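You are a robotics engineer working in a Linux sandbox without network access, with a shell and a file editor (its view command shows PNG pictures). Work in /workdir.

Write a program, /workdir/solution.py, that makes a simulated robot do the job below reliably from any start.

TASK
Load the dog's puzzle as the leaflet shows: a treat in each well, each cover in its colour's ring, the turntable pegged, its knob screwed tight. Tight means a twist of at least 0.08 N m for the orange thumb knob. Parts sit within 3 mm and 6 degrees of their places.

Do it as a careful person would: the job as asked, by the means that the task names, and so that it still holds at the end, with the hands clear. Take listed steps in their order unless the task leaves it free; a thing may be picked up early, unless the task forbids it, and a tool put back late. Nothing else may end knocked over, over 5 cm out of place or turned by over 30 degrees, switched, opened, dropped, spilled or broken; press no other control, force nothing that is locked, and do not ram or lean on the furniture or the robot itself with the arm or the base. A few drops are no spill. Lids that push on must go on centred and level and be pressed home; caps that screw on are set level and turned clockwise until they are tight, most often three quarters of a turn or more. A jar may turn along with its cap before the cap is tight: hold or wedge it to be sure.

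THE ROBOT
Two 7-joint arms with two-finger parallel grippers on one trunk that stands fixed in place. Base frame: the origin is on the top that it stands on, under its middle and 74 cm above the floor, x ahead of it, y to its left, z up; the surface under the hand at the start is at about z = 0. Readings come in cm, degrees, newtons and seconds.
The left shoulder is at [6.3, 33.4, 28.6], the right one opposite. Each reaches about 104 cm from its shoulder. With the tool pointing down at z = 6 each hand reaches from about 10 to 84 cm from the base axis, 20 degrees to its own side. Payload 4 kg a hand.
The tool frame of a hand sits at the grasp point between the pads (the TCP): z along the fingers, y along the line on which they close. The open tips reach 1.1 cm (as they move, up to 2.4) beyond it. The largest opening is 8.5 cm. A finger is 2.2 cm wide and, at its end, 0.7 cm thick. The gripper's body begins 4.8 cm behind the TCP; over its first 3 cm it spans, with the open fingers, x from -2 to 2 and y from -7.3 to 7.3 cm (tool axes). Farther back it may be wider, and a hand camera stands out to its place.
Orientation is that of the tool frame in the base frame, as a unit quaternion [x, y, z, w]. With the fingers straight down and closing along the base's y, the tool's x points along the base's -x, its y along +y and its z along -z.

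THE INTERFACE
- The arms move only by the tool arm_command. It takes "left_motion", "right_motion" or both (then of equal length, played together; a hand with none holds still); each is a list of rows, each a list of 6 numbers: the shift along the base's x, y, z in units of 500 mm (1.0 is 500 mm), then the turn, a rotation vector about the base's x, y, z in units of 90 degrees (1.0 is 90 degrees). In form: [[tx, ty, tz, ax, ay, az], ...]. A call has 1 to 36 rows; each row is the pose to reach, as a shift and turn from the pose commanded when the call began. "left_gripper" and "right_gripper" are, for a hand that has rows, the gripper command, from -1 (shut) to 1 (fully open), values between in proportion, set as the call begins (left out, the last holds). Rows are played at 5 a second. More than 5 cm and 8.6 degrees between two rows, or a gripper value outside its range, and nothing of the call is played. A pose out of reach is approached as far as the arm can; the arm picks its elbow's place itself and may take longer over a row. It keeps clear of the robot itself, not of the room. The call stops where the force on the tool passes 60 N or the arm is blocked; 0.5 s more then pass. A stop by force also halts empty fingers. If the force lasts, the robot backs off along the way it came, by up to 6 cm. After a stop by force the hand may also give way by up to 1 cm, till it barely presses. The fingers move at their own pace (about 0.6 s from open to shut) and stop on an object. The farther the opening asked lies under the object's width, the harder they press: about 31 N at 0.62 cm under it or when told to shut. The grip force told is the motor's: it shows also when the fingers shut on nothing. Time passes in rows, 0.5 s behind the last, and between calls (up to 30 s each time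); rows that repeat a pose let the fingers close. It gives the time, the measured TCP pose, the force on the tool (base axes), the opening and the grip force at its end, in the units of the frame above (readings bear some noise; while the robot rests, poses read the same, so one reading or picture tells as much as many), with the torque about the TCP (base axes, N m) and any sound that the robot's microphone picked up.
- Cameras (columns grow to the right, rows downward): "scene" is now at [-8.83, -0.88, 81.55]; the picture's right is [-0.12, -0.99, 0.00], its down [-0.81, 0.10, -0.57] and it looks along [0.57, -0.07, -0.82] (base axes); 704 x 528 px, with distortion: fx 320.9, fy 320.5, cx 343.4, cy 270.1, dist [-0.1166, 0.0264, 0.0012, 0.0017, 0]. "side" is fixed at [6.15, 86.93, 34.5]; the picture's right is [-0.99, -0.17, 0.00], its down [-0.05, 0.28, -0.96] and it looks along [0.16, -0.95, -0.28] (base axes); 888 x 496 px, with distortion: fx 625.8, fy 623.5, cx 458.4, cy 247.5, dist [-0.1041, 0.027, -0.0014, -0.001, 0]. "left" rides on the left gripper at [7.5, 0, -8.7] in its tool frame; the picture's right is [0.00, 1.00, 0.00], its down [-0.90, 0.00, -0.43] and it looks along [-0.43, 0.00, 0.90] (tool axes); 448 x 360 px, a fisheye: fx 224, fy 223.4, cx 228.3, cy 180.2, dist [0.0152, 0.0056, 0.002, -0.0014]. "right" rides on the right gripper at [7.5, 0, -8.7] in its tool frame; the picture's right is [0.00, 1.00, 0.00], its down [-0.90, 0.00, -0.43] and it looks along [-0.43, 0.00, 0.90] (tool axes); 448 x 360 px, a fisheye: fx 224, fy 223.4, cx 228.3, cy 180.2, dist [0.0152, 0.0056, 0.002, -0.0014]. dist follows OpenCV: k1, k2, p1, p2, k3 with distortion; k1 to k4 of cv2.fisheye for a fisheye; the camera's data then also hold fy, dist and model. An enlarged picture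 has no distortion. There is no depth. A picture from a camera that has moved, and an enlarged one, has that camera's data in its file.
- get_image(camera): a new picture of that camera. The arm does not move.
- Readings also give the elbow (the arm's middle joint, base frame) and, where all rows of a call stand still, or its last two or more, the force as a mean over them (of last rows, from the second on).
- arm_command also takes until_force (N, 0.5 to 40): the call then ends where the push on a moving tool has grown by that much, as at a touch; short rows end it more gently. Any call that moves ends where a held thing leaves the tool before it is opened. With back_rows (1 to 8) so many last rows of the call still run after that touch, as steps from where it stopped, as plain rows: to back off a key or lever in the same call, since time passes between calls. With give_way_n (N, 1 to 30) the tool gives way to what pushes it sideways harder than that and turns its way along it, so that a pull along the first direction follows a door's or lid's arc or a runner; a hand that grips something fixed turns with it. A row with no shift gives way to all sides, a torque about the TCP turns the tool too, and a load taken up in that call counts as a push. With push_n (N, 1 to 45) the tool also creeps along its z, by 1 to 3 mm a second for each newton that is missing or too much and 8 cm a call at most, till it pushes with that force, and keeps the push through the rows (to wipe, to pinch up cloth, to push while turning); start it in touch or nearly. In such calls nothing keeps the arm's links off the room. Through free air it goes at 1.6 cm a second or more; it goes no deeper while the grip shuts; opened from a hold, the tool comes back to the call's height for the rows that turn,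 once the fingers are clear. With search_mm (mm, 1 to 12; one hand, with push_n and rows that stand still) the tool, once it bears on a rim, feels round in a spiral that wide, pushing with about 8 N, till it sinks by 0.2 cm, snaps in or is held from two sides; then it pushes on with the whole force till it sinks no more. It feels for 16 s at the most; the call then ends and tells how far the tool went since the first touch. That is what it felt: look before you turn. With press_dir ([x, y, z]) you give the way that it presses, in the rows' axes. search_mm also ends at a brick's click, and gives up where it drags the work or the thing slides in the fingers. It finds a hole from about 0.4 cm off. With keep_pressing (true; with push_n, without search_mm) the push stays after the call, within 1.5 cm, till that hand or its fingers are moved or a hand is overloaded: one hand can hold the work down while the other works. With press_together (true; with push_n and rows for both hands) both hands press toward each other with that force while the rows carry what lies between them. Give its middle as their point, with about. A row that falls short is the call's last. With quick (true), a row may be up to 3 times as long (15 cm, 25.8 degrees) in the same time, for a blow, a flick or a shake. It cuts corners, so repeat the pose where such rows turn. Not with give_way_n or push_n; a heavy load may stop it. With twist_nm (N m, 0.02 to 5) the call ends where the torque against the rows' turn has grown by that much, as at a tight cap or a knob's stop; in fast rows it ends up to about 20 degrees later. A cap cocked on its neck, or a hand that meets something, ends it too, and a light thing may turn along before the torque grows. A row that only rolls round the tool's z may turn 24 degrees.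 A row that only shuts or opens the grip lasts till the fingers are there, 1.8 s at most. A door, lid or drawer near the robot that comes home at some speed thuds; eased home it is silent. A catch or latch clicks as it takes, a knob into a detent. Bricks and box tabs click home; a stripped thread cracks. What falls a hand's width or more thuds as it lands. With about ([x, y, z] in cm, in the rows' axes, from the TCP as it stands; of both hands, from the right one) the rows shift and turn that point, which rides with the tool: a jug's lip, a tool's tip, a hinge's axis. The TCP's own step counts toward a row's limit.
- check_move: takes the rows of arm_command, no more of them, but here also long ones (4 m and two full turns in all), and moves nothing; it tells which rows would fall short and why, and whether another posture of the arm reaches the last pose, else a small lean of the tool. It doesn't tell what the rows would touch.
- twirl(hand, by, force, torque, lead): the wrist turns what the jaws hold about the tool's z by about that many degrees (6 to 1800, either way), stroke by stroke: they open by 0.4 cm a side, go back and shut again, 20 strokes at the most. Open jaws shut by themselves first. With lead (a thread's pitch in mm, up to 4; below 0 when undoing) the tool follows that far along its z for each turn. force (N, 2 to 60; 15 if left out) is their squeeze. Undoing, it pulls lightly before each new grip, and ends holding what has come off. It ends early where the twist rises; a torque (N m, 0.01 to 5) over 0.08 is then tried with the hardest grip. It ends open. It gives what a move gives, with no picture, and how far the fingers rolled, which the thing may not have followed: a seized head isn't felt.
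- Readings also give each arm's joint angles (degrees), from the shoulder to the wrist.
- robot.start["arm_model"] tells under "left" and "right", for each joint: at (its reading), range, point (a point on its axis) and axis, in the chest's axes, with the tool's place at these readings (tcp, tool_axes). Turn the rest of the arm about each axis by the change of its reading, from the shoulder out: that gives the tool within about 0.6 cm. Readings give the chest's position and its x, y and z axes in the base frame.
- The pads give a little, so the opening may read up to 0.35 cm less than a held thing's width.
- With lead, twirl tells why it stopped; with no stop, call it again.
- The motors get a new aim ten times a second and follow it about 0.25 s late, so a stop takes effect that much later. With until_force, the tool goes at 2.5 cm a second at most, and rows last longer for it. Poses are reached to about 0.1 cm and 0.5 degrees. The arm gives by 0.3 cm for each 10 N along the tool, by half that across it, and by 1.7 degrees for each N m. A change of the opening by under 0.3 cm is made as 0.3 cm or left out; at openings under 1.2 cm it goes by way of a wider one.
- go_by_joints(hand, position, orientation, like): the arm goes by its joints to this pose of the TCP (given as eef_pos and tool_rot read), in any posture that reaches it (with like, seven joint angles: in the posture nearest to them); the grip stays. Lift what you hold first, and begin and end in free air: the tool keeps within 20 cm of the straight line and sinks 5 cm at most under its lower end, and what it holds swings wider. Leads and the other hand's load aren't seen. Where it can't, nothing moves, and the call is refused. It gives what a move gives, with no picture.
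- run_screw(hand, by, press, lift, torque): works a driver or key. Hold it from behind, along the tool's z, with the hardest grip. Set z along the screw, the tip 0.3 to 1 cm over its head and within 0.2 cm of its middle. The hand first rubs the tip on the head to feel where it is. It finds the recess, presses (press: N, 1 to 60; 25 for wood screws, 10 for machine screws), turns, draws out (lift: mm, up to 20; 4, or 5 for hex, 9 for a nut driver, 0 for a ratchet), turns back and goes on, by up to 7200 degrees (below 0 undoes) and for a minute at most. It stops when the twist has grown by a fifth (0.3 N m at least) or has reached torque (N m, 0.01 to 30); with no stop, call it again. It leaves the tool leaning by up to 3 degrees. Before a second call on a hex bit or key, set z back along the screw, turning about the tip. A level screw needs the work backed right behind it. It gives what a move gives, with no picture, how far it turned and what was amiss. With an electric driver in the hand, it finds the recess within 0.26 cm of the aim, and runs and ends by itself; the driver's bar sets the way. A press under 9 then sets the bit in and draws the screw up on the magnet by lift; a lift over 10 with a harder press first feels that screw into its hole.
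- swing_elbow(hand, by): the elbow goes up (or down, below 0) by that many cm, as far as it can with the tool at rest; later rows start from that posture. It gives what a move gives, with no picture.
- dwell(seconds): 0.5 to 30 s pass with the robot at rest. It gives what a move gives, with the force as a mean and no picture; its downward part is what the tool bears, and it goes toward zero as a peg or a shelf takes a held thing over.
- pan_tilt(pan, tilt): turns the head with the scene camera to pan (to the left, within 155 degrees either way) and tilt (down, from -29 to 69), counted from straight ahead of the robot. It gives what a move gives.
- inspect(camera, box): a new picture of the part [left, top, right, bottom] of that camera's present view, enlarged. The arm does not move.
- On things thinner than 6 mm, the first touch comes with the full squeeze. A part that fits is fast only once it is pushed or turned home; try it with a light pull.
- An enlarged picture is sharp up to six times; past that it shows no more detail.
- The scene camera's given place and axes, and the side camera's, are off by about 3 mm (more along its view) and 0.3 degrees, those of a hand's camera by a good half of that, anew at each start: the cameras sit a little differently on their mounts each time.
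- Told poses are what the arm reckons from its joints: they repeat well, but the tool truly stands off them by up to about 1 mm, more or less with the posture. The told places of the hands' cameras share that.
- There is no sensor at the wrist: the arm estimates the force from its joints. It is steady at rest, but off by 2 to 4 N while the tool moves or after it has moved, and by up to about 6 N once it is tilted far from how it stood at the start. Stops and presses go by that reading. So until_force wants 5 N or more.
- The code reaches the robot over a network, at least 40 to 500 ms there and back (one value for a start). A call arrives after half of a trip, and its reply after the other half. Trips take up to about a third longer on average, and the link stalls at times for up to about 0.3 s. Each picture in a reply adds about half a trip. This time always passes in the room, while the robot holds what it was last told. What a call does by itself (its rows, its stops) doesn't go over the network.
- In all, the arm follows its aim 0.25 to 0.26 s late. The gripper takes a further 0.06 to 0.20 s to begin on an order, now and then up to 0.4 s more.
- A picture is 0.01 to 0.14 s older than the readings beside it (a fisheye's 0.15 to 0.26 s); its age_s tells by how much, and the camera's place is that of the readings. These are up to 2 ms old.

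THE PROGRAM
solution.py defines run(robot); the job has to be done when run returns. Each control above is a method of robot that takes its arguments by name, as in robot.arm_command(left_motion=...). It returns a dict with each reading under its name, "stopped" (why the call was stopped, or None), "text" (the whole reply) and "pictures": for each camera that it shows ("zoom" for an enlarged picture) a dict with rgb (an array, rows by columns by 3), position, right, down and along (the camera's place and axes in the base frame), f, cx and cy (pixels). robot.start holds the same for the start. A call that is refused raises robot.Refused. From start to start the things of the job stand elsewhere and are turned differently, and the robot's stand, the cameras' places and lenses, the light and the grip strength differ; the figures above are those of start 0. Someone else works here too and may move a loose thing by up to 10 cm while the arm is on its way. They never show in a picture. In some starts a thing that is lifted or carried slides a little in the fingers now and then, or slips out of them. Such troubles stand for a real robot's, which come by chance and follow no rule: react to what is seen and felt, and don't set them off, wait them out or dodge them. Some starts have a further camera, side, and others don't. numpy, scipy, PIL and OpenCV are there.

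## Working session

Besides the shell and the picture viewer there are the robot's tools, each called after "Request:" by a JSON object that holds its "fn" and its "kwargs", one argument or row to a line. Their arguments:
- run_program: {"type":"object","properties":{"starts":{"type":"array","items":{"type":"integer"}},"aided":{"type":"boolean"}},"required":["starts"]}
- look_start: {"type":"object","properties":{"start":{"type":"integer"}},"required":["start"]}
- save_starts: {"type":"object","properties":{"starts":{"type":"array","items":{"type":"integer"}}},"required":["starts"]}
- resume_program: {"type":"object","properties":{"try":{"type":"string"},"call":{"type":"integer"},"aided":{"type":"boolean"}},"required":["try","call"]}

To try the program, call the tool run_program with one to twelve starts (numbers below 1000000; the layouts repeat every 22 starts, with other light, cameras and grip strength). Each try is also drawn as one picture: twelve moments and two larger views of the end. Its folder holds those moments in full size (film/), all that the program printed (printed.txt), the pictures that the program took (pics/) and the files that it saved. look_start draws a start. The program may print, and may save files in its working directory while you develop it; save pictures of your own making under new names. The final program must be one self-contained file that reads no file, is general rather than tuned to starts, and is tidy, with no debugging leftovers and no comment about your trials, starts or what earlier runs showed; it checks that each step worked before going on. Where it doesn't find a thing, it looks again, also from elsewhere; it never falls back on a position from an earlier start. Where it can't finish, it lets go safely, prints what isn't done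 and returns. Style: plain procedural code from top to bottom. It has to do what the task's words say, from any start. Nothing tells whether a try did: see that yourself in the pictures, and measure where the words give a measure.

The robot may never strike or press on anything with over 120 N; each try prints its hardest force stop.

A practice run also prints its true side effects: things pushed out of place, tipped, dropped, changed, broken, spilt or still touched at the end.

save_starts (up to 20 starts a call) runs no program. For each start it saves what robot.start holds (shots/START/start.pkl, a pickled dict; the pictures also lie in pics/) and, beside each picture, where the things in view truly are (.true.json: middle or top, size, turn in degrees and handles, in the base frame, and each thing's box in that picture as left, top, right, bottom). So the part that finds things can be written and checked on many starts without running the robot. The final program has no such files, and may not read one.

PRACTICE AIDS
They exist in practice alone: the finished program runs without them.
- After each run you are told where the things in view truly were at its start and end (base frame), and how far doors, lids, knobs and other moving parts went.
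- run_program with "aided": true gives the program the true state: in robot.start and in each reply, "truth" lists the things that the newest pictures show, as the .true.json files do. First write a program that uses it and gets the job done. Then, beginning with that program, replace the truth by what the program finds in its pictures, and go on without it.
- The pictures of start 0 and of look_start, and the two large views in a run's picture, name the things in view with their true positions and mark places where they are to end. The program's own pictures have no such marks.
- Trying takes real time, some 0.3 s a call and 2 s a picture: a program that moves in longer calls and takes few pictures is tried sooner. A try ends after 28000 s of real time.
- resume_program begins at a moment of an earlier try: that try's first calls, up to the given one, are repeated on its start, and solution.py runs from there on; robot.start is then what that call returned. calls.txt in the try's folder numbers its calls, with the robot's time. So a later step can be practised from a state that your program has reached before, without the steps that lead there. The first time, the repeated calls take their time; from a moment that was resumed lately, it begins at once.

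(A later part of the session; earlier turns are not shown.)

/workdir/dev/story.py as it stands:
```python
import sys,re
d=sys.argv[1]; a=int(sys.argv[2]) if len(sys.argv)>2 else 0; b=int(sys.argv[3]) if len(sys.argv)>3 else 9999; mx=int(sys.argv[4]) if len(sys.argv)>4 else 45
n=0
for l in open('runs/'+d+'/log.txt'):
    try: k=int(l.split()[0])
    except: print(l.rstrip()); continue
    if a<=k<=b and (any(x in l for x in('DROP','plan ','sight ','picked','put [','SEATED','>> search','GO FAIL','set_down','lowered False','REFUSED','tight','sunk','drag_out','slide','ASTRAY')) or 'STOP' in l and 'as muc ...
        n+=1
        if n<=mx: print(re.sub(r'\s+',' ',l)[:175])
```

View /tmp/v.png

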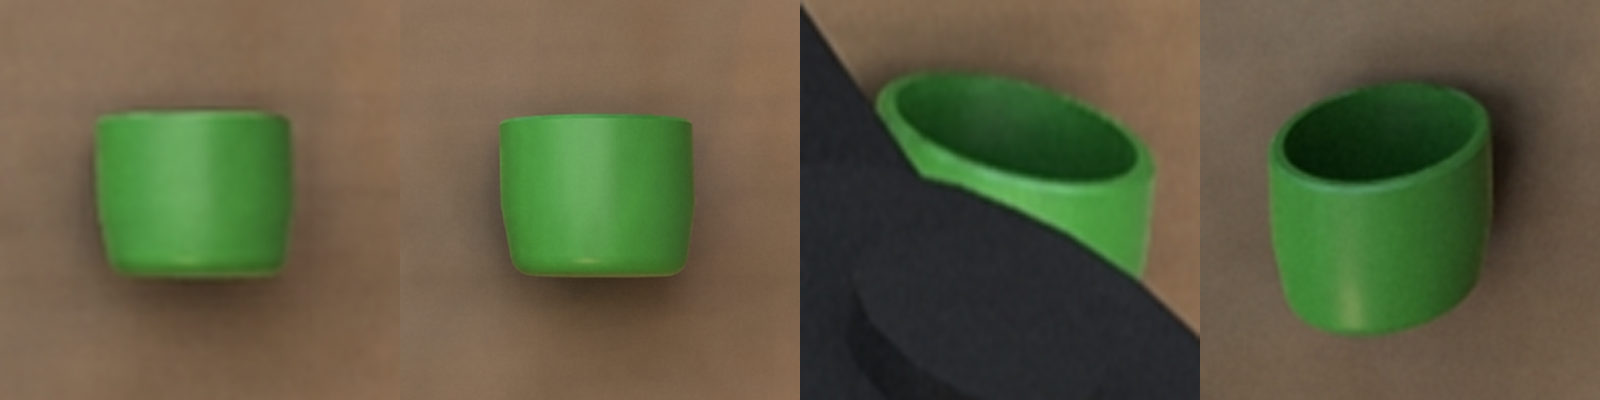

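```bash
cd /workdir && for s in 0 2 9 11 12 16 17 21; do echo == $s; grep -h " sunk " runs/014_start$s/log.txt | sed -E 's/ +/ /g' | cut -c1-130; done
```

```text
== 0
178 204.3 sunk [-4.50 0.00] <-0.06 0.10 0.00 y-0.5 l0.0> ERR [-0.08, 0.06, -0.05] yaw -1.3 tilt 0
213 242.7 sunk [2.25 3.90] <0.09 -0.05 0.00 y0.0 l0.0> ERR [-0.01, -0.08, -0.05] yaw 0.4 tilt 0
258 289.3 sunk [12.30 4.60] <-0.04 -0.02 0.00 y0.2 l0.0> ERR [-0.08, -0.05, -0.05] yaw 0.4 tilt 0
297 335.2 sunk [12.30 -4.60] <-0.02 -0.14 0.00 y2.8 l0.0> ERR [-0.04, -0.0, -0.05] yaw 0.9 tilt 0
334 370.8 sunk [18.50 0.00] <-0.06 -0.00 0.00 y-3.1 l0.0> ERR [-0.03, 0.07, -0.05] yaw -3.0 tilt 0
== 2
144 193.2 sunk [-4.50 0.00] <0.32 0.05 0.00 y-0.1 l0.0> ERR [-0.04, -0.09, -0.05] yaw -0.4 tilt 0
154 208.9 sunk [-4.50 0.00] <0.10 0.01 0.00 y3.3 l0.0> ERR [0.02, -0.07, -0.05] yaw 3.0 tilt 0
186 245.7 sunk [2.25 3.90] <0.00 0.30 0.00 y3.2 l0.0> ERR [-0.08, -0.06, -0.05] yaw -1.0 tilt 0
198 261.4 sunk [2.25 3.90] <0.02 0.00 0.00 y3.1 l0.0> ERR [-0.05, -0.05, -0.05] yaw 2.0 tilt 0
236 303.7 sunk [12.30 4.60] <0.06 0.03 0.00 y-1.4 l0.0> ERR [0.06, -0.02, -0.05] yaw -1.8 tilt 0
271 339.8 sunk [12.30 -4.60] <-0.08 -0.04 0.00 y3.1 l0.0> ERR [0.02, -0.01, -0.05] yaw 1.0 tilt 0
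313 387.4 sunk [18.50 0.00] <0.02 -0.05 0.00 y0.7 l0.0> ERR [-0.07, -0.07, -0.05] yaw 0.5 tilt 0
== 9
181 275.0 sunk [-4.50 0.00] <0.08 -0.06 0.00 y-0.9 l0.0> ERR [-0.03, 0.07, -0.05] yaw -2.0 tilt 0
225 340.6 sunk [2.25 3.90] <0.10 -0.02 0.00 y-1.1 l0.0> ERR [0.01, -0.12, -0.05] yaw -1.0 tilt 0
260 395.0 sunk [12.30 4.60] <0.00 0.02 0.00 y-0.4 l0.0> ERR [0.22, 0.05, -0.05] yaw -1.0 tilt 0
311 466.0 sunk [12.30 -4.60] <0.02 0.04 0.00 y-1.0 l0.0> ERR [-0.04, -0.03, -0.05] yaw -1.0 tilt 0
419 613.2 sunk [18.50 0.00] <0.06 -0.08 0.00 y-0.8 l0.0> ERR [-0.06, -0.07, -0.05] yaw -1.0 tilt 0
== 11
192 226.9 sunk [-4.50 0.00] <0.13 0.09 0.00 y1.9 l0.0> ERR [-0.05, -0.17, -0.05] yaw 1.8 tilt 0
229 265.9 sunk [2.25 3.90] <0.02 -0.04 0.00 y-2.5 l0.0> ERR [-0.01, -0.09, -0.05] yaw -0.5 tilt 0
263 302.2 sunk [12.30 4.60] <0.22 0.05 0.00 y-1.8 l0.0> ERR [-0.02, -0.13, -0.05] yaw -1.0 tilt 0
275 316.7 sunk [12.30 4.60] <0.11 0.08 0.00 y0.1 l0.0> ERR [-0.0, -0.13, -0.05] yaw -0.1 tilt 0
313 354.7 sunk [12.30 -4.60] <-0.06 -0.09 0.00 y-0.9 l0.0> ERR [-0.04, -0.1, -0.05] yaw -0.8 tilt 0
365 409.4 sunk [18.50 0.00] <-0.10 0.01 0.00 y2.2 l0.0> ERR [-0.04, 0.15, -0.05] yaw 0.2 tilt 0
== 12
172 207.6 sunk [-4.50 0.00] <0.01 0.10 0.00 y-0.6 l0.0> ERR [-0.02, -0.04, -0.05] yaw -0.2 tilt 0
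204 241.3 sunk [2.25 3.90] <-0.12 0.12 0.00 y-0.2 l0.0> ERR [0.04, 0.03, -0.05] yaw 0.0 tilt 0
235 278.4 sunk [12.30 4.60] <0.10 0.03 0.00 y-1.6 l0.0> ERR [-0.03, -0.05, -0.05] yaw -0.0 tilt 0
280 321.4 sunk [12.30 -4.60] <-0.13 -0.08 0.00 y-0.2 l0.0> ERR [0.01, -0.01, -0.05] yaw 0.5 tilt 0
311 353.6 sunk [18.50 0.00] <-0.01 -0.31 0.00 y1.0 l0.0> ERR [0.02, 0.03, -0.05] yaw -0.3 tilt 0
326 370.0 sunk [18.50 0.00] <0.02 -0.08 0.00 y-0.2 l0.0> ERR [0.04, 0.0, -0.05] yaw -0.5 tilt 0
== 16
179 260.4 sunk [-4.50 0.00] <-0.14 -0.08 0.00 y1.0 l0.0> ERR [0.03, 0.06, -0.05] yaw 1.0 tilt 0
211 301.4 sunk [2.25 3.90] <-0.02 -0.08 0.00 y0.9 l0.0> ERR [-0.02, -0.03, -0.05] yaw 0.0 tilt 0
245 344.7 sunk [12.30 4.60] <0.00 -0.08 0.00 y1.0 l0.0> ERR [-0.06, 0.02, -0.05] yaw 1.0 tilt 0
283 391.1 sunk [12.30 -4.60] <0.08 -0.08 0.00 y1.0 l0.0> ERR [-0.04, -0.02, -0.05] yaw 1.0 tilt 0
310 426.2 sunk [18.50 0.00] <0.08 -0.12 0.00 y1.1 l0.0> ERR [-0.02, 0.02, -0.05] yaw 1.0 tilt 0
== 17
185 217.4 sunk [-4.50 0.00] <0.10 0.15 0.00 y1.3 l0.0> ERR [-0.01, -0.02, -0.05] yaw 0.1 tilt 0
226 260.6 sunk [2.25 3.90] <0.08 -0.10 0.00 y-0.6 l0.0> ERR [-0.04, -0.02, -0.05] yaw 0.2 tilt 0
261 301.7 sunk [12.30 4.60] <-0.03 0.02 0.00 y0.5 l0.0> ERR [0.01, -0.01, -0.05] yaw 0.3 tilt 0
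297 340.6 sunk [12.30 -4.60] <0.00 -0.09 0.00 y1.5 l0.0> ERR [0.07, 0.04, -0.05] yaw 0.6 tilt 0
335 384.5 sunk [18.50 0.00] <-0.03 -0.03 0.00 y1.1 l0.0> ERR [0.03, -0.04, -0.05] yaw 37.1 tilt 90
== 21
182 273.9 sunk [-4.50 0.00] <-0.03 0.01 0.00 y-1.5 l0.0> ERR [-0.03, 0.0, -0.05] yaw 1.2 tilt 0
221 335.3 sunk [2.25 3.90] <0.10 0.04 0.00 y-1.5 l0.0> ERR [-0.05, -0.04, -0.05] yaw 1.2 tilt 0
261 390.8 sunk [12.30 4.60] <0.04 0.00 0.00 y-0.5 l0.0> ERR [0.0, -0.02, -0.05] yaw -0.9 tilt 0
296 436.8 sunk [12.30 -4.60] <-0.08 0.02 0.00 y2.4 l0.0> ERR [0.02, -0.0, -0.05] yaw -1.0 tilt 0
327 478.4 sunk [18.50 0.00] <-0.02 0.02 0.00 y2.4 l0.0> ERR [0.06, -0.05, -0.05] yaw 3.0 tilt 0
```

```bash
cd /workdir && python3 dev/story.py 014_start21 0 9999 200 | grep -v -E "sight|picked" | cut -c1-150 | head -90; grep " board " runs/014_start21/log.txt | grep -v fit | awk '{print $1,$5,$6,$8}' | tr '\n' ';'
```

```text
 47 96.3 plan treat <31.86 -39.34 0.40 y17.1 l0.0> -> [left <31.73 -38.92 3.68 y-72.9 l16.0> None] 
 71 136.9 !! DROP treat at <20.99 -25.83 12.99 y-89.0 l15.6> f 0.81 
 73 140.3 put [False <-0.49 -0.00 -3.30 y90.0 l15.6>] 
 75 142.8 !! ASTRAY treat None 
 75 142.8 >> search treat 
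 99 159.0 plan treat <21.08 -24.99 3.20 y-5.1 l0.0> -> [left <21.08 -24.99 6.35 y-5.1 l0.0> None] 
119 196.3 !! DROP treat at <20.26 -24.47 12.62 y-4.9 l0.3> f 0.20 
121 199.6 put [False <0.02 -0.00 -3.21 y0.1 l0.3>] 
123 202.4 !! ASTRAY treat None 
123 202.4 >> search treat 
147 219.0 plan treat <20.85 -24.09 3.20 y-11.0 l0.0> -> [left <20.85 -24.09 6.35 y-11.0 l0.0> None] 
176 266.8 put [True <-0.00 -0.02 -3.20 y0.0 l0.2>] 
182 273.9 sunk [-4.50 0.00] <-0.03 0.01 0.00 y-1.5 l0.0> ERR [-0.03, 0.0, -0.05] yaw 1.2 tilt 0 
182 273.9 plan treat <27.93 -48.00 0.40 y24.1 l0.0> -> [right <28.02 -48.20 3.63 y-65.9 l8.0> None] 
213 321.6 put [True <0.29 -0.07 -3.24 y89.9 l8.3>] 
221 335.3 sunk [2.25 3.90] <0.10 0.04 0.00 y-1.5 l0.0> ERR [-0.05, -0.04, -0.05] yaw 1.2 tilt 0 
221 335.3 plan treat <32.92 -44.44 0.40 y-2.6 l0.0> -> [right <33.15 -44.45 3.63 y-2.6 l8.0> None] 
255 384.4 put [True <0.20 -0.00 -3.20 y-0.3 l7.9>] 
261 390.8 sunk [12.30 4.60] <0.04 0.00 0.00 y-0.5 l0.0> ERR [0.0, -0.02, -0.05] yaw -0.9 tilt 0 
261 390.8 plan treat <27.14 -42.67 0.40 y4.3 l0.0> -> [right <27.36 -42.65 3.63 y4.3 l8.0> None] 
290 429.9 put [True <0.25 -0.09 -3.26 y-0.0 l8.4>] 
296 436.8 sunk [12.30 -4.60] <-0.08 0.02 0.00 y2.4 l0.0> ERR [0.02, -0.0, -0.05] yaw -1.0 tilt 0 
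296 436.8 plan treat <33.50 -49.62 0.40 y29.7 l0.0> -> [right <33.50 -49.62 3.55 y29.7 l0.0> None] 
321 471.7 put [True <-0.01 -0.05 -3.15 y-0.1 l0.4>] 
327 478.4 sunk [18.50 0.00] <-0.02 0.02 0.00 y2.4 l0.0> ERR [0.06, -0.05, -0.05] yaw 3.0 tilt 0 
327 478.4 plan turntable <17.67 17.61 0.00 y-89.3 l0.0> -> [left <17.79 17.18 3.28 y-74.3 l16.0> None] 
350 515.5 !! DROP turntable at <18.58 7.90 12.85 y-54.4 l12.6> f 0.21 
352 519.0 put [False <0.40 0.00 -3.25 y-14.1 l15.7>] 
354 521.8 !! ASTRAY turntable None 
354 521.8 >> search turntable 
373 537.9 plan turntable <19.01 6.95 0.00 y-69.8 l0.0> -> [left <19.01 6.95 3.15 y-84.8 l0.0> None] 
405 609.3 put [True <0.06 -0.03 -3.04 y15.5 l0.2>] 
410 614.9 !! NOT SEATED turntable None ERR [0.08, -0.02, 0.02] yaw -6.5 tilt 0 
410 614.9 !! ASTRAY turntable None 
410 614.9 >> search turntable 
429 632.1 plan turntable <23.49 -21.29 3.20 y2.4 l0.0> -> [left <23.49 -21.29 6.35 y-72.6 l0.0> None] 
454 677.4 put [True <-0.05 -0.04 -3.04 y75.2 l0.5>] 
459 682.1 SEATED turntable <-0.11 -0.04 0.00 y-0.1 l0.0> ERR [0.07, 0.09, 0.03] yaw -0.5 tilt 0 
459 682.1 plan peg <53.04 20.15 0.00 y-0.0 l0.0> -> [left <53.04 20.15 5.40 y-15.0 l0.0> None] 
478 711.2 !! DROP peg at <42.00 -10.28 15.08 y-52.2 l0.4> f 0.59 
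480 714.3 put [False <0.01 -0.01 -5.42 y14.9 l0.3>] 
481 716.0 !! ASTRAY peg None 
481 716.0 >> search peg 
498 730.7 plan peg <49.84 4.90 1.10 y-33.2 l90.0> -> [None None None] 
498 730.7 >> drag_out peg <49.84 4.90 1.10 y-33.2 l90.0> 
515 759.8 >> slide right <51.67 2.83 4.59 y45.5 l0.0> <49.17 2.83 4.59 y45.5 l0.0> 
525 778.8 >> search peg 
542 793.3 plan peg <48.19 5.35 1.10 y-34.4 l90.0> -> [None None None] 
542 793.3 >> drag_out peg <48.19 5.35 1.10 y-34.4 l90.0> 
562 825.4 >> slide left <49.95 3.26 4.59 y-29.3 l0.0> <47.45 3.26 4.59 y-29.3 l0.0> 
572 844.0 >> search peg 
589 859.1 plan peg <47.33 5.49 1.10 y-34.8 l90.0> -> [None None None] 
589 859.1 >> drag_out peg <47.33 5.49 1.10 y-34.8 l90.0> 
605 886.9 >> slide left <49.08 3.30 4.59 y-29.1 l0.0> <46.67 2.65 4.59 y-29.1 l0.0> 
611 901.6 >> search peg 
628 915.9 plan peg <48.67 8.83 1.10 y-39.7 l90.0> -> [None None None] 
628 915.9 >> drag_out peg <48.67 8.83 1.10 y-39.7 l90.0> 
646 945.4 >> slide left <50.19 6.38 4.59 y-29.9 l0.0> <47.77 5.73 4.59 y-29.9 l0.0> 
651 953.7 >> search peg 
668 967.9 plan peg <48.61 8.77 1.10 y-39.7 l90.0> -> [None None None] 
668 967.9 >> drag_out peg <48.61 8.77 1.10 y-39.7 l90.0> 
680 991.2 >> slide left <50.15 6.34 4.59 y-29.7 l0.0> <47.74 5.69 4.59 y-29.7 l0.0> 
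690 1010.0 >> search peg 
707 1024.5 plan peg <47.59 8.78 1.10 y-39.1 l90.0> -> [None None None] 
707 1024.5 >> drag_out peg <47.59 8.78 1.10 y-39.1 l90.0> 
724 1052.8 >> slide left <49.26 6.25 4.59 y-29.5 l0.0> <47.49 4.48 4.59 y-29.5 l0.0> 
729 1066.7 >> search peg 
747 1081.0 plan peg <46.18 8.47 1.10 y-40.2 l90.0> -> [right <50.10 5.16 2.84 y139.8 l26.0> None] 
775 1140.0 put [True <3.79 -0.04 -3.97 y179.9 l64.1>] 
780 1144.7 SEATED peg <-0.08 -4.46 -1.70 y-0.0 l0.0> ERR [-0.01, 0.01, 0.0] yaw -113.4 tilt 0 
780 1144.7 plan knob <41.46 11.68 0.00 y-0.0 l0.0> -> [left <41.46 11.68 3.10 y-0.0 l0.0> None] 
799 1175.4 !! DROP knob at <40.39 7.90 12.60 y2.5 l0.3> f 0.11 
801 1178.7 put [False <0.01 0.00 -3.14 y-0.0 l0.2>] 
803 1181.5 !! ASTRAY knob None 
803 1181.5 >> search knob 
819 1196.5 plan knob <39.51 13.65 0.00 y-0.0 l0.0> -> [left <39.51 13.65 3.10 y45.0 l0.0> None] 
849 1243.5 put [True <0.14 -0.07 -2.94 y-45.1 l0.2>] 
859 1380.6 . twi l [22.91 -21.41 8.59] w 4.77 F [0.50 0.20 -1.10] [64, 49, -17, 76, 15, 57, 17] STOP the twist at the wrist rose to the torque asked f
862 1435.5 . twi l [22.92 -21.42 8.82] w 4.68 F [0.70 1.80 -1.30] [63, 49, -19, 76, 17, 58, 22] STOP the twist at the wrist rose to the torque asked f
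862 1447.9 tight True 
866 1450.9 SEATED knob <-0.04 0.03 2.19 y-0.0 l0.0> ERR [0.02, 0.02, 0.8] yaw 12.5 tilt 0 
866 1450.9 plan green cover <51.72 -45.05 0.00 y-0.0 l0.0> -> [right <51.72 -45.05 3.40 y-15.0 l0.0> None] 
886 1484.1 !! DROP green cover at <45.56 -28.09 13.06 y3.4 l0.5> f 0.70 
888 1487.7 put [False <0.07 0.01 -3.48 y14.9 l0.3>] 
890 1490.4 !! ASTRAY green cover None 
890 1490.4 >> search green cover 
905 1505.5 plan green cover <52.14 -29.65 3.70 y-0.0 l180.0> -> [right <52.14 -30.84 3.49 y-90.0 l48.0> <32.15 10.00 2.35 y-0.0 l90.0>] 
912 1523.9 >> search green cover 
927 1538.3 plan green cover <52.14 -29.65 3.70 y-0.0 l180.0> -> [left <51.25 -29.13 3.58 y-30.0 l40.0> <35.85 -0.00 2.35 y180.0 l90.0>] 
948 1575.3 >> set_down left green cover <0.83 0.00 -0.62 y23.9 l139.9> [<35.85 -0.00 2.35 y180.0 l90.0>] 
26 <24.07 -21.90 y-2.4;99 <24.07 -21.90 y-2.4;147 <24.07 -21.90 y-2.4;168 <23.40 -22.08 y-2.2;182 <23.40 -22.09 y-2.3;210 <23.35 -22.08 y-2.2;221 <23.34 -22.09 y-2.3;250 <23.38 -21.99 y-2.5;261 <23.38 -21.99 y-2.4;284 <23.39 -22.03 y-2.3;296 <23.41 -22.01 y-2.4;318 <23.37 -21.96 y-2.5;327 <23.39 -22.00 y-2.4;373 <24.07 -21.90 y-2.4;401 <23.48 -22.10 y-1.9;409 <22.98 -21.42 y-3.5;429 <23.62 -21.26 y-3.6;451 <22.86 -21.42 y-3.5;458 <22.97 -21.41 y-3.5;498 <23.61 -21.27 y-3.6;542 <23.61 -21.28 y-3.5;589 <23.61 -21.27 y-3.6;628 <23.61 -21.27 y-3.5;668 <23.61 -21.27 y-3.5;707 <23.61 -21.27 y-3.5;747 <23.61 -21.27 y-3.6;771 <22.85 -21.36 y-3.5;779 <22.85 -21.40 y-3.4;819 <23.61 -21.25 y-3.6;843 <22.98 -21.43 y-3.4;865 <22.92 -21.38 y-3.5;905 <23.60 -21.22 y-3.7;927 <23.60 -21.22 y-3.7;969 <23.60 -21.22 y-3.7;1001 <22.78 -21.18 y-3.9;1009 <22.88 -21.20 y-4.1;1052 <23.60 -21.22 y-3.7;1087 <23.60 -21.22 y-3.7;1104 <22.89 -21.34 y-3.7;1116 <22.87 -21.34 y-3.6;1155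 <23.60 -21.21 y-3.8;1176 <22.83 -21.40 y-3.5;1186 <22.87 -21.34 y-3.6;
```

```bash
cd /workdir && awk '$1>=373 && $1<=460' runs/014_start21/log.txt | grep -v survey | sed -E 's/ +/ /g' | cut -c1-260 | grep -v -E "^4[12][0-9] .* fit" | head -90
```

```text
373 537.9 fit red cover 1 <42.09 -37.50 0.00 y-0.0 l0.0> share 0.99
373 537.9 plan turntable <19.01 6.95 0.00 y-69.8 l0.0> -> [left <19.01 6.95 3.15 y-84.8 l0.0> None]
374 537.9 . arm l {'left_gripper': 0.2705882352941178} [31.98 31.99 62.03] w 5.42 F [0.30 -0.80 -4.80] [5, -18, 0, 68, 3, 100, -4] 
375 545.9 . go_ l [37.56 12.05 36.87] w 5.42 F [1.90 1.30 -0.60] [31, -2, -4, 99, 2, 68, 8] 
376 548.6 . go_ l [18.99 6.96 12.63] w 5.42 F [1.00 0.80 -0.40] [62, 15, -2, 130, 1, 35, 21] 
379 552.7 fit turntable 1 <18.26 6.87 0.00 y-69.4 l0.0> share 0.99
379 552.7 sight turntable <18.26 6.87 0.00 y-69.4 l0.0> ERR [-0.04, 0.07, 0.03] yaw -0.4 tilt 0
380 552.7 . arm l [18.20 6.86 4.29] w 5.42 F [1.50 -0.50 -1.20] [64, 29, -1, 135, 2, 16, 18] 
381 556.5 . arm l [18.32 6.87 4.19] w 5.42 F [0.20 0.30 -3.00] [64, 29, -1, 135, 2, 16, 18] 
382 557.6 . arm l [18.21 6.87 4.31] w 5.42 F [0.80 0.60 -2.30] [64, 29, -1, 135, 2, 16, 18] 
383 558.7 . arm l [18.29 6.89 4.29] w 5.42 F [0.20 0.40 -0.50] [64, 29, -1, 135, 2, 16, 18] 
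384 559.7 . arm l [18.29 6.89 4.28] w 5.42 F [0.20 0.50 -0.60] [64, 29, -1, 135, 2, 16, 18] 
387 562.1 fit turntable 1 <18.24 6.87 0.00 y-69.3 l0.0> share 0.96
387 562.1 sight turntable <18.24 6.87 0.00 y-69.3 l0.0> ERR [-0.06, 0.07, 0.03] yaw -0.3 tilt 0
388 562.1 . arm l [18.21 6.86 4.28] w 5.42 F [1.00 0.80 -1.60] [63, 29, -1, 135, 2, 16, 18] 
389 564.3 . arm l [18.21 6.86 4.28] w 5.42 F [1.00 0.90 -1.70] [63, 29, -1, 135, 2, 16, 18] 
390 565.4 . arm l [18.30 6.88 4.29] w 5.42 F [-0.50 0.50 -1.00] [64, 29, -1, 135, 2, 16, 18] 
391 566.5 . arm l [18.21 6.87 4.16] w 5.42 F [0.70 -0.40 -0.50] [64, 29, -1, 136, 2, 16, 18] 
392 567.5 . arm l [18.22 6.86 4.31] w 5.42 F [-0.10 0.30 -0.50] [63, 29, -1, 135, 2, 16, 18] 
392 568.6 approached [<18.24 6.87 0.00 y-69.3 l0.0> <18.24 6.87 3.15 y-84.3 l0.0>]
392 568.6 >> pick left turntable <18.24 6.87 0.00 y-69.3 l0.0> <18.24 6.87 3.15 y-84.3 l0.0>
393 568.6 . arm l {'until_force': 8} [18.22 6.89 3.14] w 5.42 F [2.40 -1.50 -0.30] [63, 31, -1, 136, 2, 14, 18] 
394 570.0 . arm l [18.23 6.85 3.18] w 5.42 F [-0.10 1.30 -0.70] [64, 31, -1, 136, 2, 13, 18] 
395 571.1 . arm l [18.24 6.85 3.16] w 5.42 F [1.40 0.10 -1.00] [64, 31, -1, 136, 2, 14, 18] 
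396 572.2 . arm l {'left_gripper': -1.0} [18.23 6.86 3.15] w 3.81 F [1.20 -0.10 -1.40] [64, 31, -1, 136, 2, 14, 18] 
397 573.8 . arm l [18.27 6.89 12.67] w 3.81 F [0.70 -1.00 -3.20] [62, 15, -3, 130, 1, 36, 18] 
397 576.1 picked <-0.00 -0.00 -3.15 y15.2 l0.2>
398 576.1 . go_ l [15.48 -19.18 12.62] w 3.81 F [-0.40 0.90 -2.40] [80, 40, 0, 84, 0, 57, -62] 
400 582.6 fit turntable 1 <0.06 -0.03 -3.04 y15.5 l0.2> share 0.82
400 582.6 held turntable <-0.00 -0.00 -3.15 y15.2 l0.2> -> <0.06 -0.03 -3.04 y15.5 l0.2> ERR [0.04, -0.01, 0.15] yaw 0.8 tilt 0
401 582.6 fit board 2 <23.78 -22.10 3.20 y-2.3 l0.0> share 0.23
401 582.6 fit board 2 <23.48 -22.10 3.20 y-1.9 l0.0> share 0.58
401 582.6 fit board 2 <23.43 -22.10 3.20 y-2.3 l0.0> share 0.57
401 582.6 board True <23.48 -22.10 3.20 y-1.9 l0.0> ERR [0.17, -0.03, 0.0] yaw 0.1 tilt 0
401 582.6 >> lower left turntable <0.06 -0.03 -3.04 y15.5 l0.2> <23.44 -22.07 6.24 y-17.4 l0.2>
402 582.6 . arm l [23.47 -22.07 12.62] w 3.81 F [-1.40 0.60 -3.20] [72, 45, 0, 72, 0, 63, -55] 
403 585.8 . arm l [23.40 -22.08 10.30] w 3.81 F [-0.30 -0.10 -1.40] [72, 47, 0, 74, 0, 60, -55] 
404 587.0 . arm l {'until_force': 6} [23.47 -22.04 6.59] w 3.81 F [-0.90 -0.60 0.00] [72, 50, 0, 75, 0, 55, -54] STOP stopped in row 29 (left hand): the force on the tool changed by as much as was asked; the commanded pose now l 
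405 593.6 . arm l {'push_n': 8, 'search_mm': 4} [22.88 -21.39 6.18] w 3.75 F [2.30 2.80 5.80] [72, 49, 0, 78, 0, 53, -53] ['the left tool went since the first touch: [-0.59, 0.68, -0.4]']
405 609.3 lowered True dz -0.06 dxy [-0.55, 0.66]
405 609.3 put [True <0.06 -0.03 -3.04 y15.5 l0.2>]
406 609.3 . arm l {'left_gripper': 0.08235294117647052} [22.88 -21.39 6.17] w 4.59 F [1.20 0.70 -1.20] [72, 49, 0, 78, 0, 53, -53] 
407 611.6 . arm l [22.76 -21.31 13.04] w 4.59 F [0.00 2.50 -4.20] [72, 44, -1, 74, 0, 62, -53] 
409 614.9 fit board 1 <23.27 -22.12 3.20 y-0.3 l0.0> share 0.24
409 614.9 fit board 1 <22.98 -21.42 3.20 y-3.5 l0.0> share 0.67
409 614.9 fit board 1 <22.98 -21.42 3.20 y-3.5 l0.0> share 0.67
409 614.9 board True <22.98 -21.42 3.20 y-3.5 l0.0> ERR [0.17, -0.04, 0.0] yaw -0.5 tilt 0
410 614.9 !! NOT SEATED turntable None ERR [0.08, -0.02, 0.02] yaw -6.5 tilt 0
410 614.9 !! ASTRAY turntable None
410 614.9 >> search turntable
411 614.9 . go_ l [44.10 2.96 43.01] w 4.59 F [0.20 -2.10 -2.70] [40, 13, 2, 71, 1, 81, -28] 
412 618.9 . go_ l [31.95 32.07 62.01] w 4.59 F [2.20 0.00 -3.30] [5, -19, 0, 68, 3, 100, -4] 
413 621.6 . arm l {'left_gripper': 1.0} [31.98 32.01 62.00] w 8.49 F [2.10 0.00 -5.30] [5, -19, 0, 68, 3, 100, -4] 
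414 623.3 . arm r {'right_gripper': 1.0} [31.96 -32.00 61.98] w 8.53 F [-0.40 0.30 -0.60] [5, -19, 0, 68, 3, 100, -4] 
429 632.1 plan turntable <23.49 -21.29 3.20 y2.4 l0.0> -> [left <23.49 -21.29 6.35 y-72.6 l0.0> None]
430 632.1 . arm l {'left_gripper': 0.2705882352941178} [31.98 32.01 62.00] w 5.39 F [2.20 -0.10 -5.30] [5, -19, 0, 68, 3, 100, -4] 
431 640.2 . go_ l [44.39 3.08 42.86] w 5.39 F [-1.50 0.20 -2.50] [38, 13, -2, 71, 2, 81, -2] 
432 642.9 . go_ l [23.48 -21.28 12.63] w 5.39 F [-0.20 1.40 -1.30] [72, 44, -1, 74, 1, 61, 0] 
435 646.8 fit turntable 1 <22.84 -21.38 3.20 y2.6 l0.0> share 0.93
435 646.8 sight turntable <22.84 -21.38 3.20 y2.6 l0.0> ERR [-0.06, 0.02, 0.02] yaw -0.4 tilt 0
436 646.8 . arm l [22.83 -21.36 7.45] w 5.39 F [0.50 0.20 -0.80] [72, 48, -1, 77, 1, 54, -1] 
439 651.4 fit turntable 1 <22.88 -21.40 3.20 y2.7 l0.0> share 0.78
439 651.4 sight turntable <22.88 -21.40 3.20 y2.7 l0.0> ERR [-0.02, 0.0, 0.02] yaw -0.3 tilt 0
439 651.4 approached [<22.88 -21.40 3.20 y2.7 l0.0> <22.88 -21.40 6.35 y-72.3 l0.0>]
439 651.4 >> pick left turntable <22.88 -21.40 3.20 y2.7 l0.0> <22.88 -21.40 6.35 y-72.3 l0.0>
440 651.4 . arm l {'until_force': 8} [22.83 -21.37 6.31] w 5.39 F [0.60 0.70 0.10] [72, 49, -1, 78, 1, 53, -1] 
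441 654.0 . arm l [22.91 -21.40 6.32] w 5.39 F [0.50 1.60 1.30] [72, 49, -1, 78, 1, 53, -1] 
442 655.1 . arm l [22.92 -21.41 6.43] w 5.39 F [-0.50 1.60 1.10] [72, 49, -1, 78, 1, 53, -1] 
443 656.1 . arm l [22.80 -21.38 6.32] w 5.39 F [1.00 1.80 0.90] [72, 49, -1, 78, 1, 53, -2] 
444 657.2 . arm l [22.94 -21.38 6.34] w 5.39 F [0.20 -1.60 -2.90] [72, 49, -1, 78, 1, 53, -1] 
445 658.3 . arm l [22.89 -21.49 6.35] w 5.39 F [0.60 2.30 0.40] [72, 49, -1, 77, 1, 54, -1] 
446 659.3 . arm l {'left_gripper': -1.0} [22.90 -21.47 6.33] w 3.81 F [-0.30 1.80 0.70] [72, 50, -1, 77, 1, 54, -1] 
447 661.0 . arm l [22.83 -21.48 12.78] w 3.81 F [-0.70 1.30 -3.00] [72, 45, -1, 74, 1, 62, -1] 
447 662.8 picked <-0.06 -0.01 -3.13 y75.1 l0.5>
448 662.8 . go_ l [21.90 -12.54 12.63] w 3.81 F [1.40 -0.60 -2.50] [69, 35, -2, 94, 2, 52, 6] 
450 666.2 fit turntable 1 <-0.05 -0.04 -3.04 y75.2 l0.5> share 0.74
450 666.2 held turntable <-0.06 -0.01 -3.13 y75.1 l0.5> -> <-0.05 -0.04 -3.04 y75.2 l0.5> ERR [0.04, -0.05, 0.08] yaw -0.4 tilt 0
451 666.2 fit board 2 <23.61 -21.27 3.20 y-3.7 l0.0> share 0.12
451 666.2 fit board 2 <22.91 -21.35 3.20 y-3.8 l0.0> share 0.52
451 666.2 fit board 2 <22.86 -21.42 3.20 y-3.5 l0.0> share 0.68
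451 666.2 board True <22.86 -21.42 3.20 y-3.5 l0.0> ERR [0.05, -0.05, 0.0] yaw -0.5 tilt 0
451 666.2 >> lower left turntable <-0.05 -0.04 -3.04 y75.2 l0.5> <22.90 -21.49 6.24 y-78.7 l0.5>
452 666.2 . arm l [22.90 -21.48 12.58] w 3.81 F [1.40 1.70 -3.20] [72, 45, -2, 74, 2, 62, 5] 
453 669.3 . arm l [22.90 -21.47 10.25] w 3.81 F [0.20 0.00 -0.30] [72, 46, -1, 75, 1, 59, 5] 
454 670.5 . arm l {'until_force': 6} [22.90 -21.54 6.34] w 3.81 F [1.30 -1.30 -0.30] [72, 49, -1, 77, 1, 54, 5] STOP stopped in row 30 (left hand): the force on the tool changed by as much as was asked; the commanded pose now l 
454 677.4 lowered True dz 0.10 dxy [0.0, -0.06]
454 677.4 put [True <-0.05 -0.04 -3.04 y75.2 l0.5>]
455 677.4 . arm l {'left_gripper': 0.08470588235294119} [22.90 -21.54 6.34] w 4.65 F [0.00 -1.50 -1.20] [72, 49, -1, 77, 1, 54, 5] 
456 678.9 . arm l [22.91 -21.54 13.54] w 4.65 F [1.40 -0.10 -4.30] [72, 44, -2, 73, 2, 63, 5] 
458 682.1 fit board 1 <22.97 -21.41 3.20 y-3.5 l0.0> share 0.73
```

```bash
cd /workdir && awk '$1>=905 && $1<=913' runs/014_start21/log.txt | grep -v -E "survey|fit" | sed -E 's/ +/ /g' | cut -c1-260; python3 dev/story.py 014_start21 948 9999 200 | grep -v -E "picked" | cut -c1-150 | head -50; echo; grep -h "search_mm" runs/01[0-4]*/log.txt | sed -E 's/ +/ /g' | cut -c1-200
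```

```text
905 1505.5 plan green cover <52.14 -29.65 3.70 y-0.0 l180.0> -> [right <52.14 -30.84 3.49 y-90.0 l48.0> <32.15 10.00 2.35 y-0.0 l90.0>]
906 1505.5 . arm r {'right_gripper': 0.48235294117647065} [32.02 -32.03 61.98] w 6.32 F [0.70 -0.60 -0.20] [6, -18, 0, 68, 3, 101, -4] 
907 1514.3 . go_ r [52.12 -30.88 9.32] w 6.32 F [1.30 -2.50 0.00] [-25, 50, 0, 94, -47, 69, -34] 
911 1519.8 sight green cover None 
911 1519.8 approached None
912 1519.8 . arm r [52.14 -30.85 13.51] w 6.32 F [1.80 -1.60 0.10] [-24, 46, 0, 94, -46, 72, -38] 
912 1523.9 >> search green cover
913 1523.9 . go_ r [31.96 -32.06 61.99] w 6.32 F [0.10 -0.80 0.10] [5, -19, 0, 68, 2, 100, -4] 
948 1575.3 >> set_down left green cover <0.83 0.00 -0.62 y23.9 l139.9> [<35.85 -0.00 2.35 y180.0 l90.0>] 
954 1595.5 !! ASTRAY green cover None 
954 1595.5 >> search green cover 
969 1610.7 plan green cover <36.38 0.36 1.88 y179.9 l102.7> -> [right <32.90 0.70 2.90 y-3.5 l48.6> None] 
976 1627.5 sight green cover <35.14 0.26 2.53 y179.4 l97.7> ERR [-0.09, -0.02, -0.02] yaw -43.6 tilt 103 
984 1637.1 sight green cover <35.11 0.26 2.62 y-179.1 l102.0> ERR [-0.09, -0.05, -0.06] yaw -42.1 tilt 103 
1005 1672.2 put [True <1.60 -0.03 -3.25 y171.8 l55.8>] 
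1010 1677.1 SEATED green cover <18.42 0.01 -0.70 y-0.0 l0.0> ERR [0.04, -0.12, -0.05] yaw 68.9 tilt 0 
1010 1677.1 plan yellow cover <12.17 -3.90 0.00 y-0.0 l0.0> -> [right <12.59 -4.01 3.53 y-15.0 l16.0> None] 
1016 1686.6 sight yellow cover <11.40 -4.09 0.00 y-0.0 l0.0> ERR [-0.1, -0.09, -0.05] yaw 146.0 tilt 0 
1024 1695.3 sight yellow cover <11.43 -4.09 0.00 y-0.0 l0.0> ERR [-0.07, -0.09, -0.05] yaw 146.0 tilt 0 
1033 1711.5 !! DROP yellow cover at <30.73 -17.04 13.02 y-58.8 l15.8> f 0.68 
1035 1715.0 put [False <0.50 0.01 -3.51 y14.8 l15.7>] 
1037 1718.0 !! ASTRAY yellow cover None 
1037 1718.0 >> search yellow cover 
1052 1732.4 plan yellow cover <31.29 -15.99 5.36 y-82.5 l107.1> -> [right <31.74 -19.06 6.36 y-82.5 l27.3> None] 
1057 1745.1 sight yellow cover <31.53 -16.12 5.89 y-92.9 l112.2> ERR [-0.06, -0.43, -0.21] yaw 97.1 tilt 10 
1061 1748.8 sight yellow cover <31.65 -16.26 6.01 y-99.9 l114.0> ERR [-0.12, -0.53, -0.15] yaw 90.1 tilt 10 
1069 1762.0 !! REFUSED go_by_joints it found no way there; nothing moved 
1069 1762.0 !! GO FAILED right <34.56 -28.14 12.21 y56.3 l79.9> 
1069 1762.0 !! REFUSED go_by_joints it found no way there; nothing moved 
1069 1762.0 !! GO FAILED right <34.56 -28.14 12.21 y56.3 l79.9> 
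1069 1762.0 !! REFUSED go_by_joints it found no way there; nothing moved 
1069 1762.0 !! GO FAILED right <34.56 -28.14 12.21 y56.3 l79.9> 
1069 1762.0 !! REFUSED go_by_joints it found no way there; nothing moved 
1069 1762.0 !! GO FAILED right <34.56 -28.14 12.21 y56.3 l79.9> 
1069 1762.0 put [False <-2.35 -0.01 -2.30 y0.3 l79.9>] 
1069 1762.0 >> set_down right yellow cover <-2.35 -0.01 -2.30 y0.3 l79.9> [<34.00 0.00 0.00 y-0.0 l0.0> <24.00 0.00 0.00 y-0.0 l0.0> <44.00 0.00 0.00 
1073 1775.0 !! ASTRAY yellow cover None 
1073 1775.0 >> search yellow cover 
1087 1789.6 plan yellow cover <32.21 -15.28 3.20 y-0.0 l0.0> -> [right <32.21 -15.28 6.60 y30.0 l0.0> None] 
1092 1800.2 sight yellow cover <31.52 -15.41 3.20 y-0.0 l0.0> ERR [0.02, -0.11, -0.05] yaw -173.0 tilt 0 
1096 1804.2 sight yellow cover <31.50 -15.40 3.20 y-0.0 l0.0> ERR [-0.0, -0.1, -0.05] yaw -173.0 tilt 0 
1112 1828.6 put [True <0.07 -0.04 -3.32 y-29.9 l0.4>] 
1117 1833.4 SEATED yellow cover <12.32 -4.60 -0.70 y0.0 l0.0> ERR [-0.04, -0.1, -0.05] yaw -155.6 tilt 0 
1117 1833.4 plan red cover <42.09 -37.51 0.00 y-0.0 l0.0> -> [right <42.09 -37.51 3.40 y-15.0 l0.0> None] 
1122 1839.8 sight red cover <41.31 -37.51 0.00 y-0.0 l0.0> ERR [-0.09, -0.01, -0.05] yaw 7.0 tilt 0 
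1129 1847.5 sight red cover <41.33 -37.54 0.00 y-0.0 l0.0> ERR [-0.07, -0.04, -0.05] yaw 7.0 tilt 0 
1138 1862.5 !! DROP red cover at <40.97 -32.16 12.97 y-4.6 l0.2> f 0.24 
1140 1866.0 put [False <0.12 0.00 -3.43 y14.8 l0.2>] 
1142 1869.0 !! ASTRAY red cover None 
1142 1869.0 >> search red cover 
1155 1883.7 plan red cover <40.94 -30.62 3.20 y-0.0 l0.0> -> [right <40.94 -30.62 6.60 y-0.0 l0.0> None] 
1160 1893.6 sight red cover <40.18 -30.68 3.20 y-0.0 l0.0> ERR [-0.12, -0.08, -0.05] yaw -2.0 tilt 0 
1168 1901.8 sight red cover <40.17 -30.66 3.20 y-0.0 l0.0> ERR [-0.13, -0.06, -0.05] yaw -2.0 tilt 0 
1182 1924.0 put [True <0.00 -0.04 -3.34 y0.1 l0.3>] 
1187 1928.8 SEATED red cover <12.29 4.56 -0.70 y0.0 l0.0> ERR [-0.07, -0.03, -0.05] yaw -16.6 tilt 0 

295 363.9 . arm r {'search_mm': 4} [22.45 6.11 6.94] w 2.17 F [1.50 1.10 1.80] [67, 34, 0, 109, -1, 36, -44] STOP stopped in row 3 (right hand): it sank and bears again, or is held from two sides; the
289 352.0 . arm r {'search_mm': 4} [22.96 -8.68 6.92] w 2.17 F [-0.70 0.30 2.20] [55, 24, 0, 133, 1, 23, 99] STOP stopped in row 3 (right hand): it sank and bears again, or is held from two sides; the
890 1131.8 . arm r {'push_n': 8, 'search_mm': 4} [29.59 -19.14 5.87] w 4.48 F [3.30 -1.20 0.40] [1, 56, -1, 102, -25, 76, -11] STOP stopped in row 3 (right hand): it sank and bears again, or is held f
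433 615.0 . arm l {'push_n': 8, 'search_mm': 4} [23.99 -21.52 6.43] w 3.69 F [-10.00 4.90 7.70] [60, 58, -1, 62, -20, 74, -51] ['the left tool went since the first touch: [-0.03, 0.62, -0.03]']
391 537.8 . arm r {'push_n': 8, 'search_mm': 4} [29.17 12.06 6.43] w 3.67 F [-2.60 0.30 5.20] [61, 42, -3, 93, 4, 44, 81] ['the right tool went since the first touch: [-0.19, -0.19, -0.28]']
800 1168.8 . arm r {'push_n': 8, 'search_mm': 4} [32.36 8.34 5.87] w 4.60 F [-3.40 -2.10 2.20] [30, 63, 0, 79, -47, 80, -34] STOP stopped in row 3 (right hand): it sank and bears again, or is held fro
405 593.6 . arm l {'push_n': 8, 'search_mm': 4} [22.88 -21.39 6.18] w 3.75 F [2.30 2.80 5.80] [72, 49, 0, 78, 0, 53, -53] ['the left tool went since the first touch: [-0.59, 0.68, -0.4]']
```

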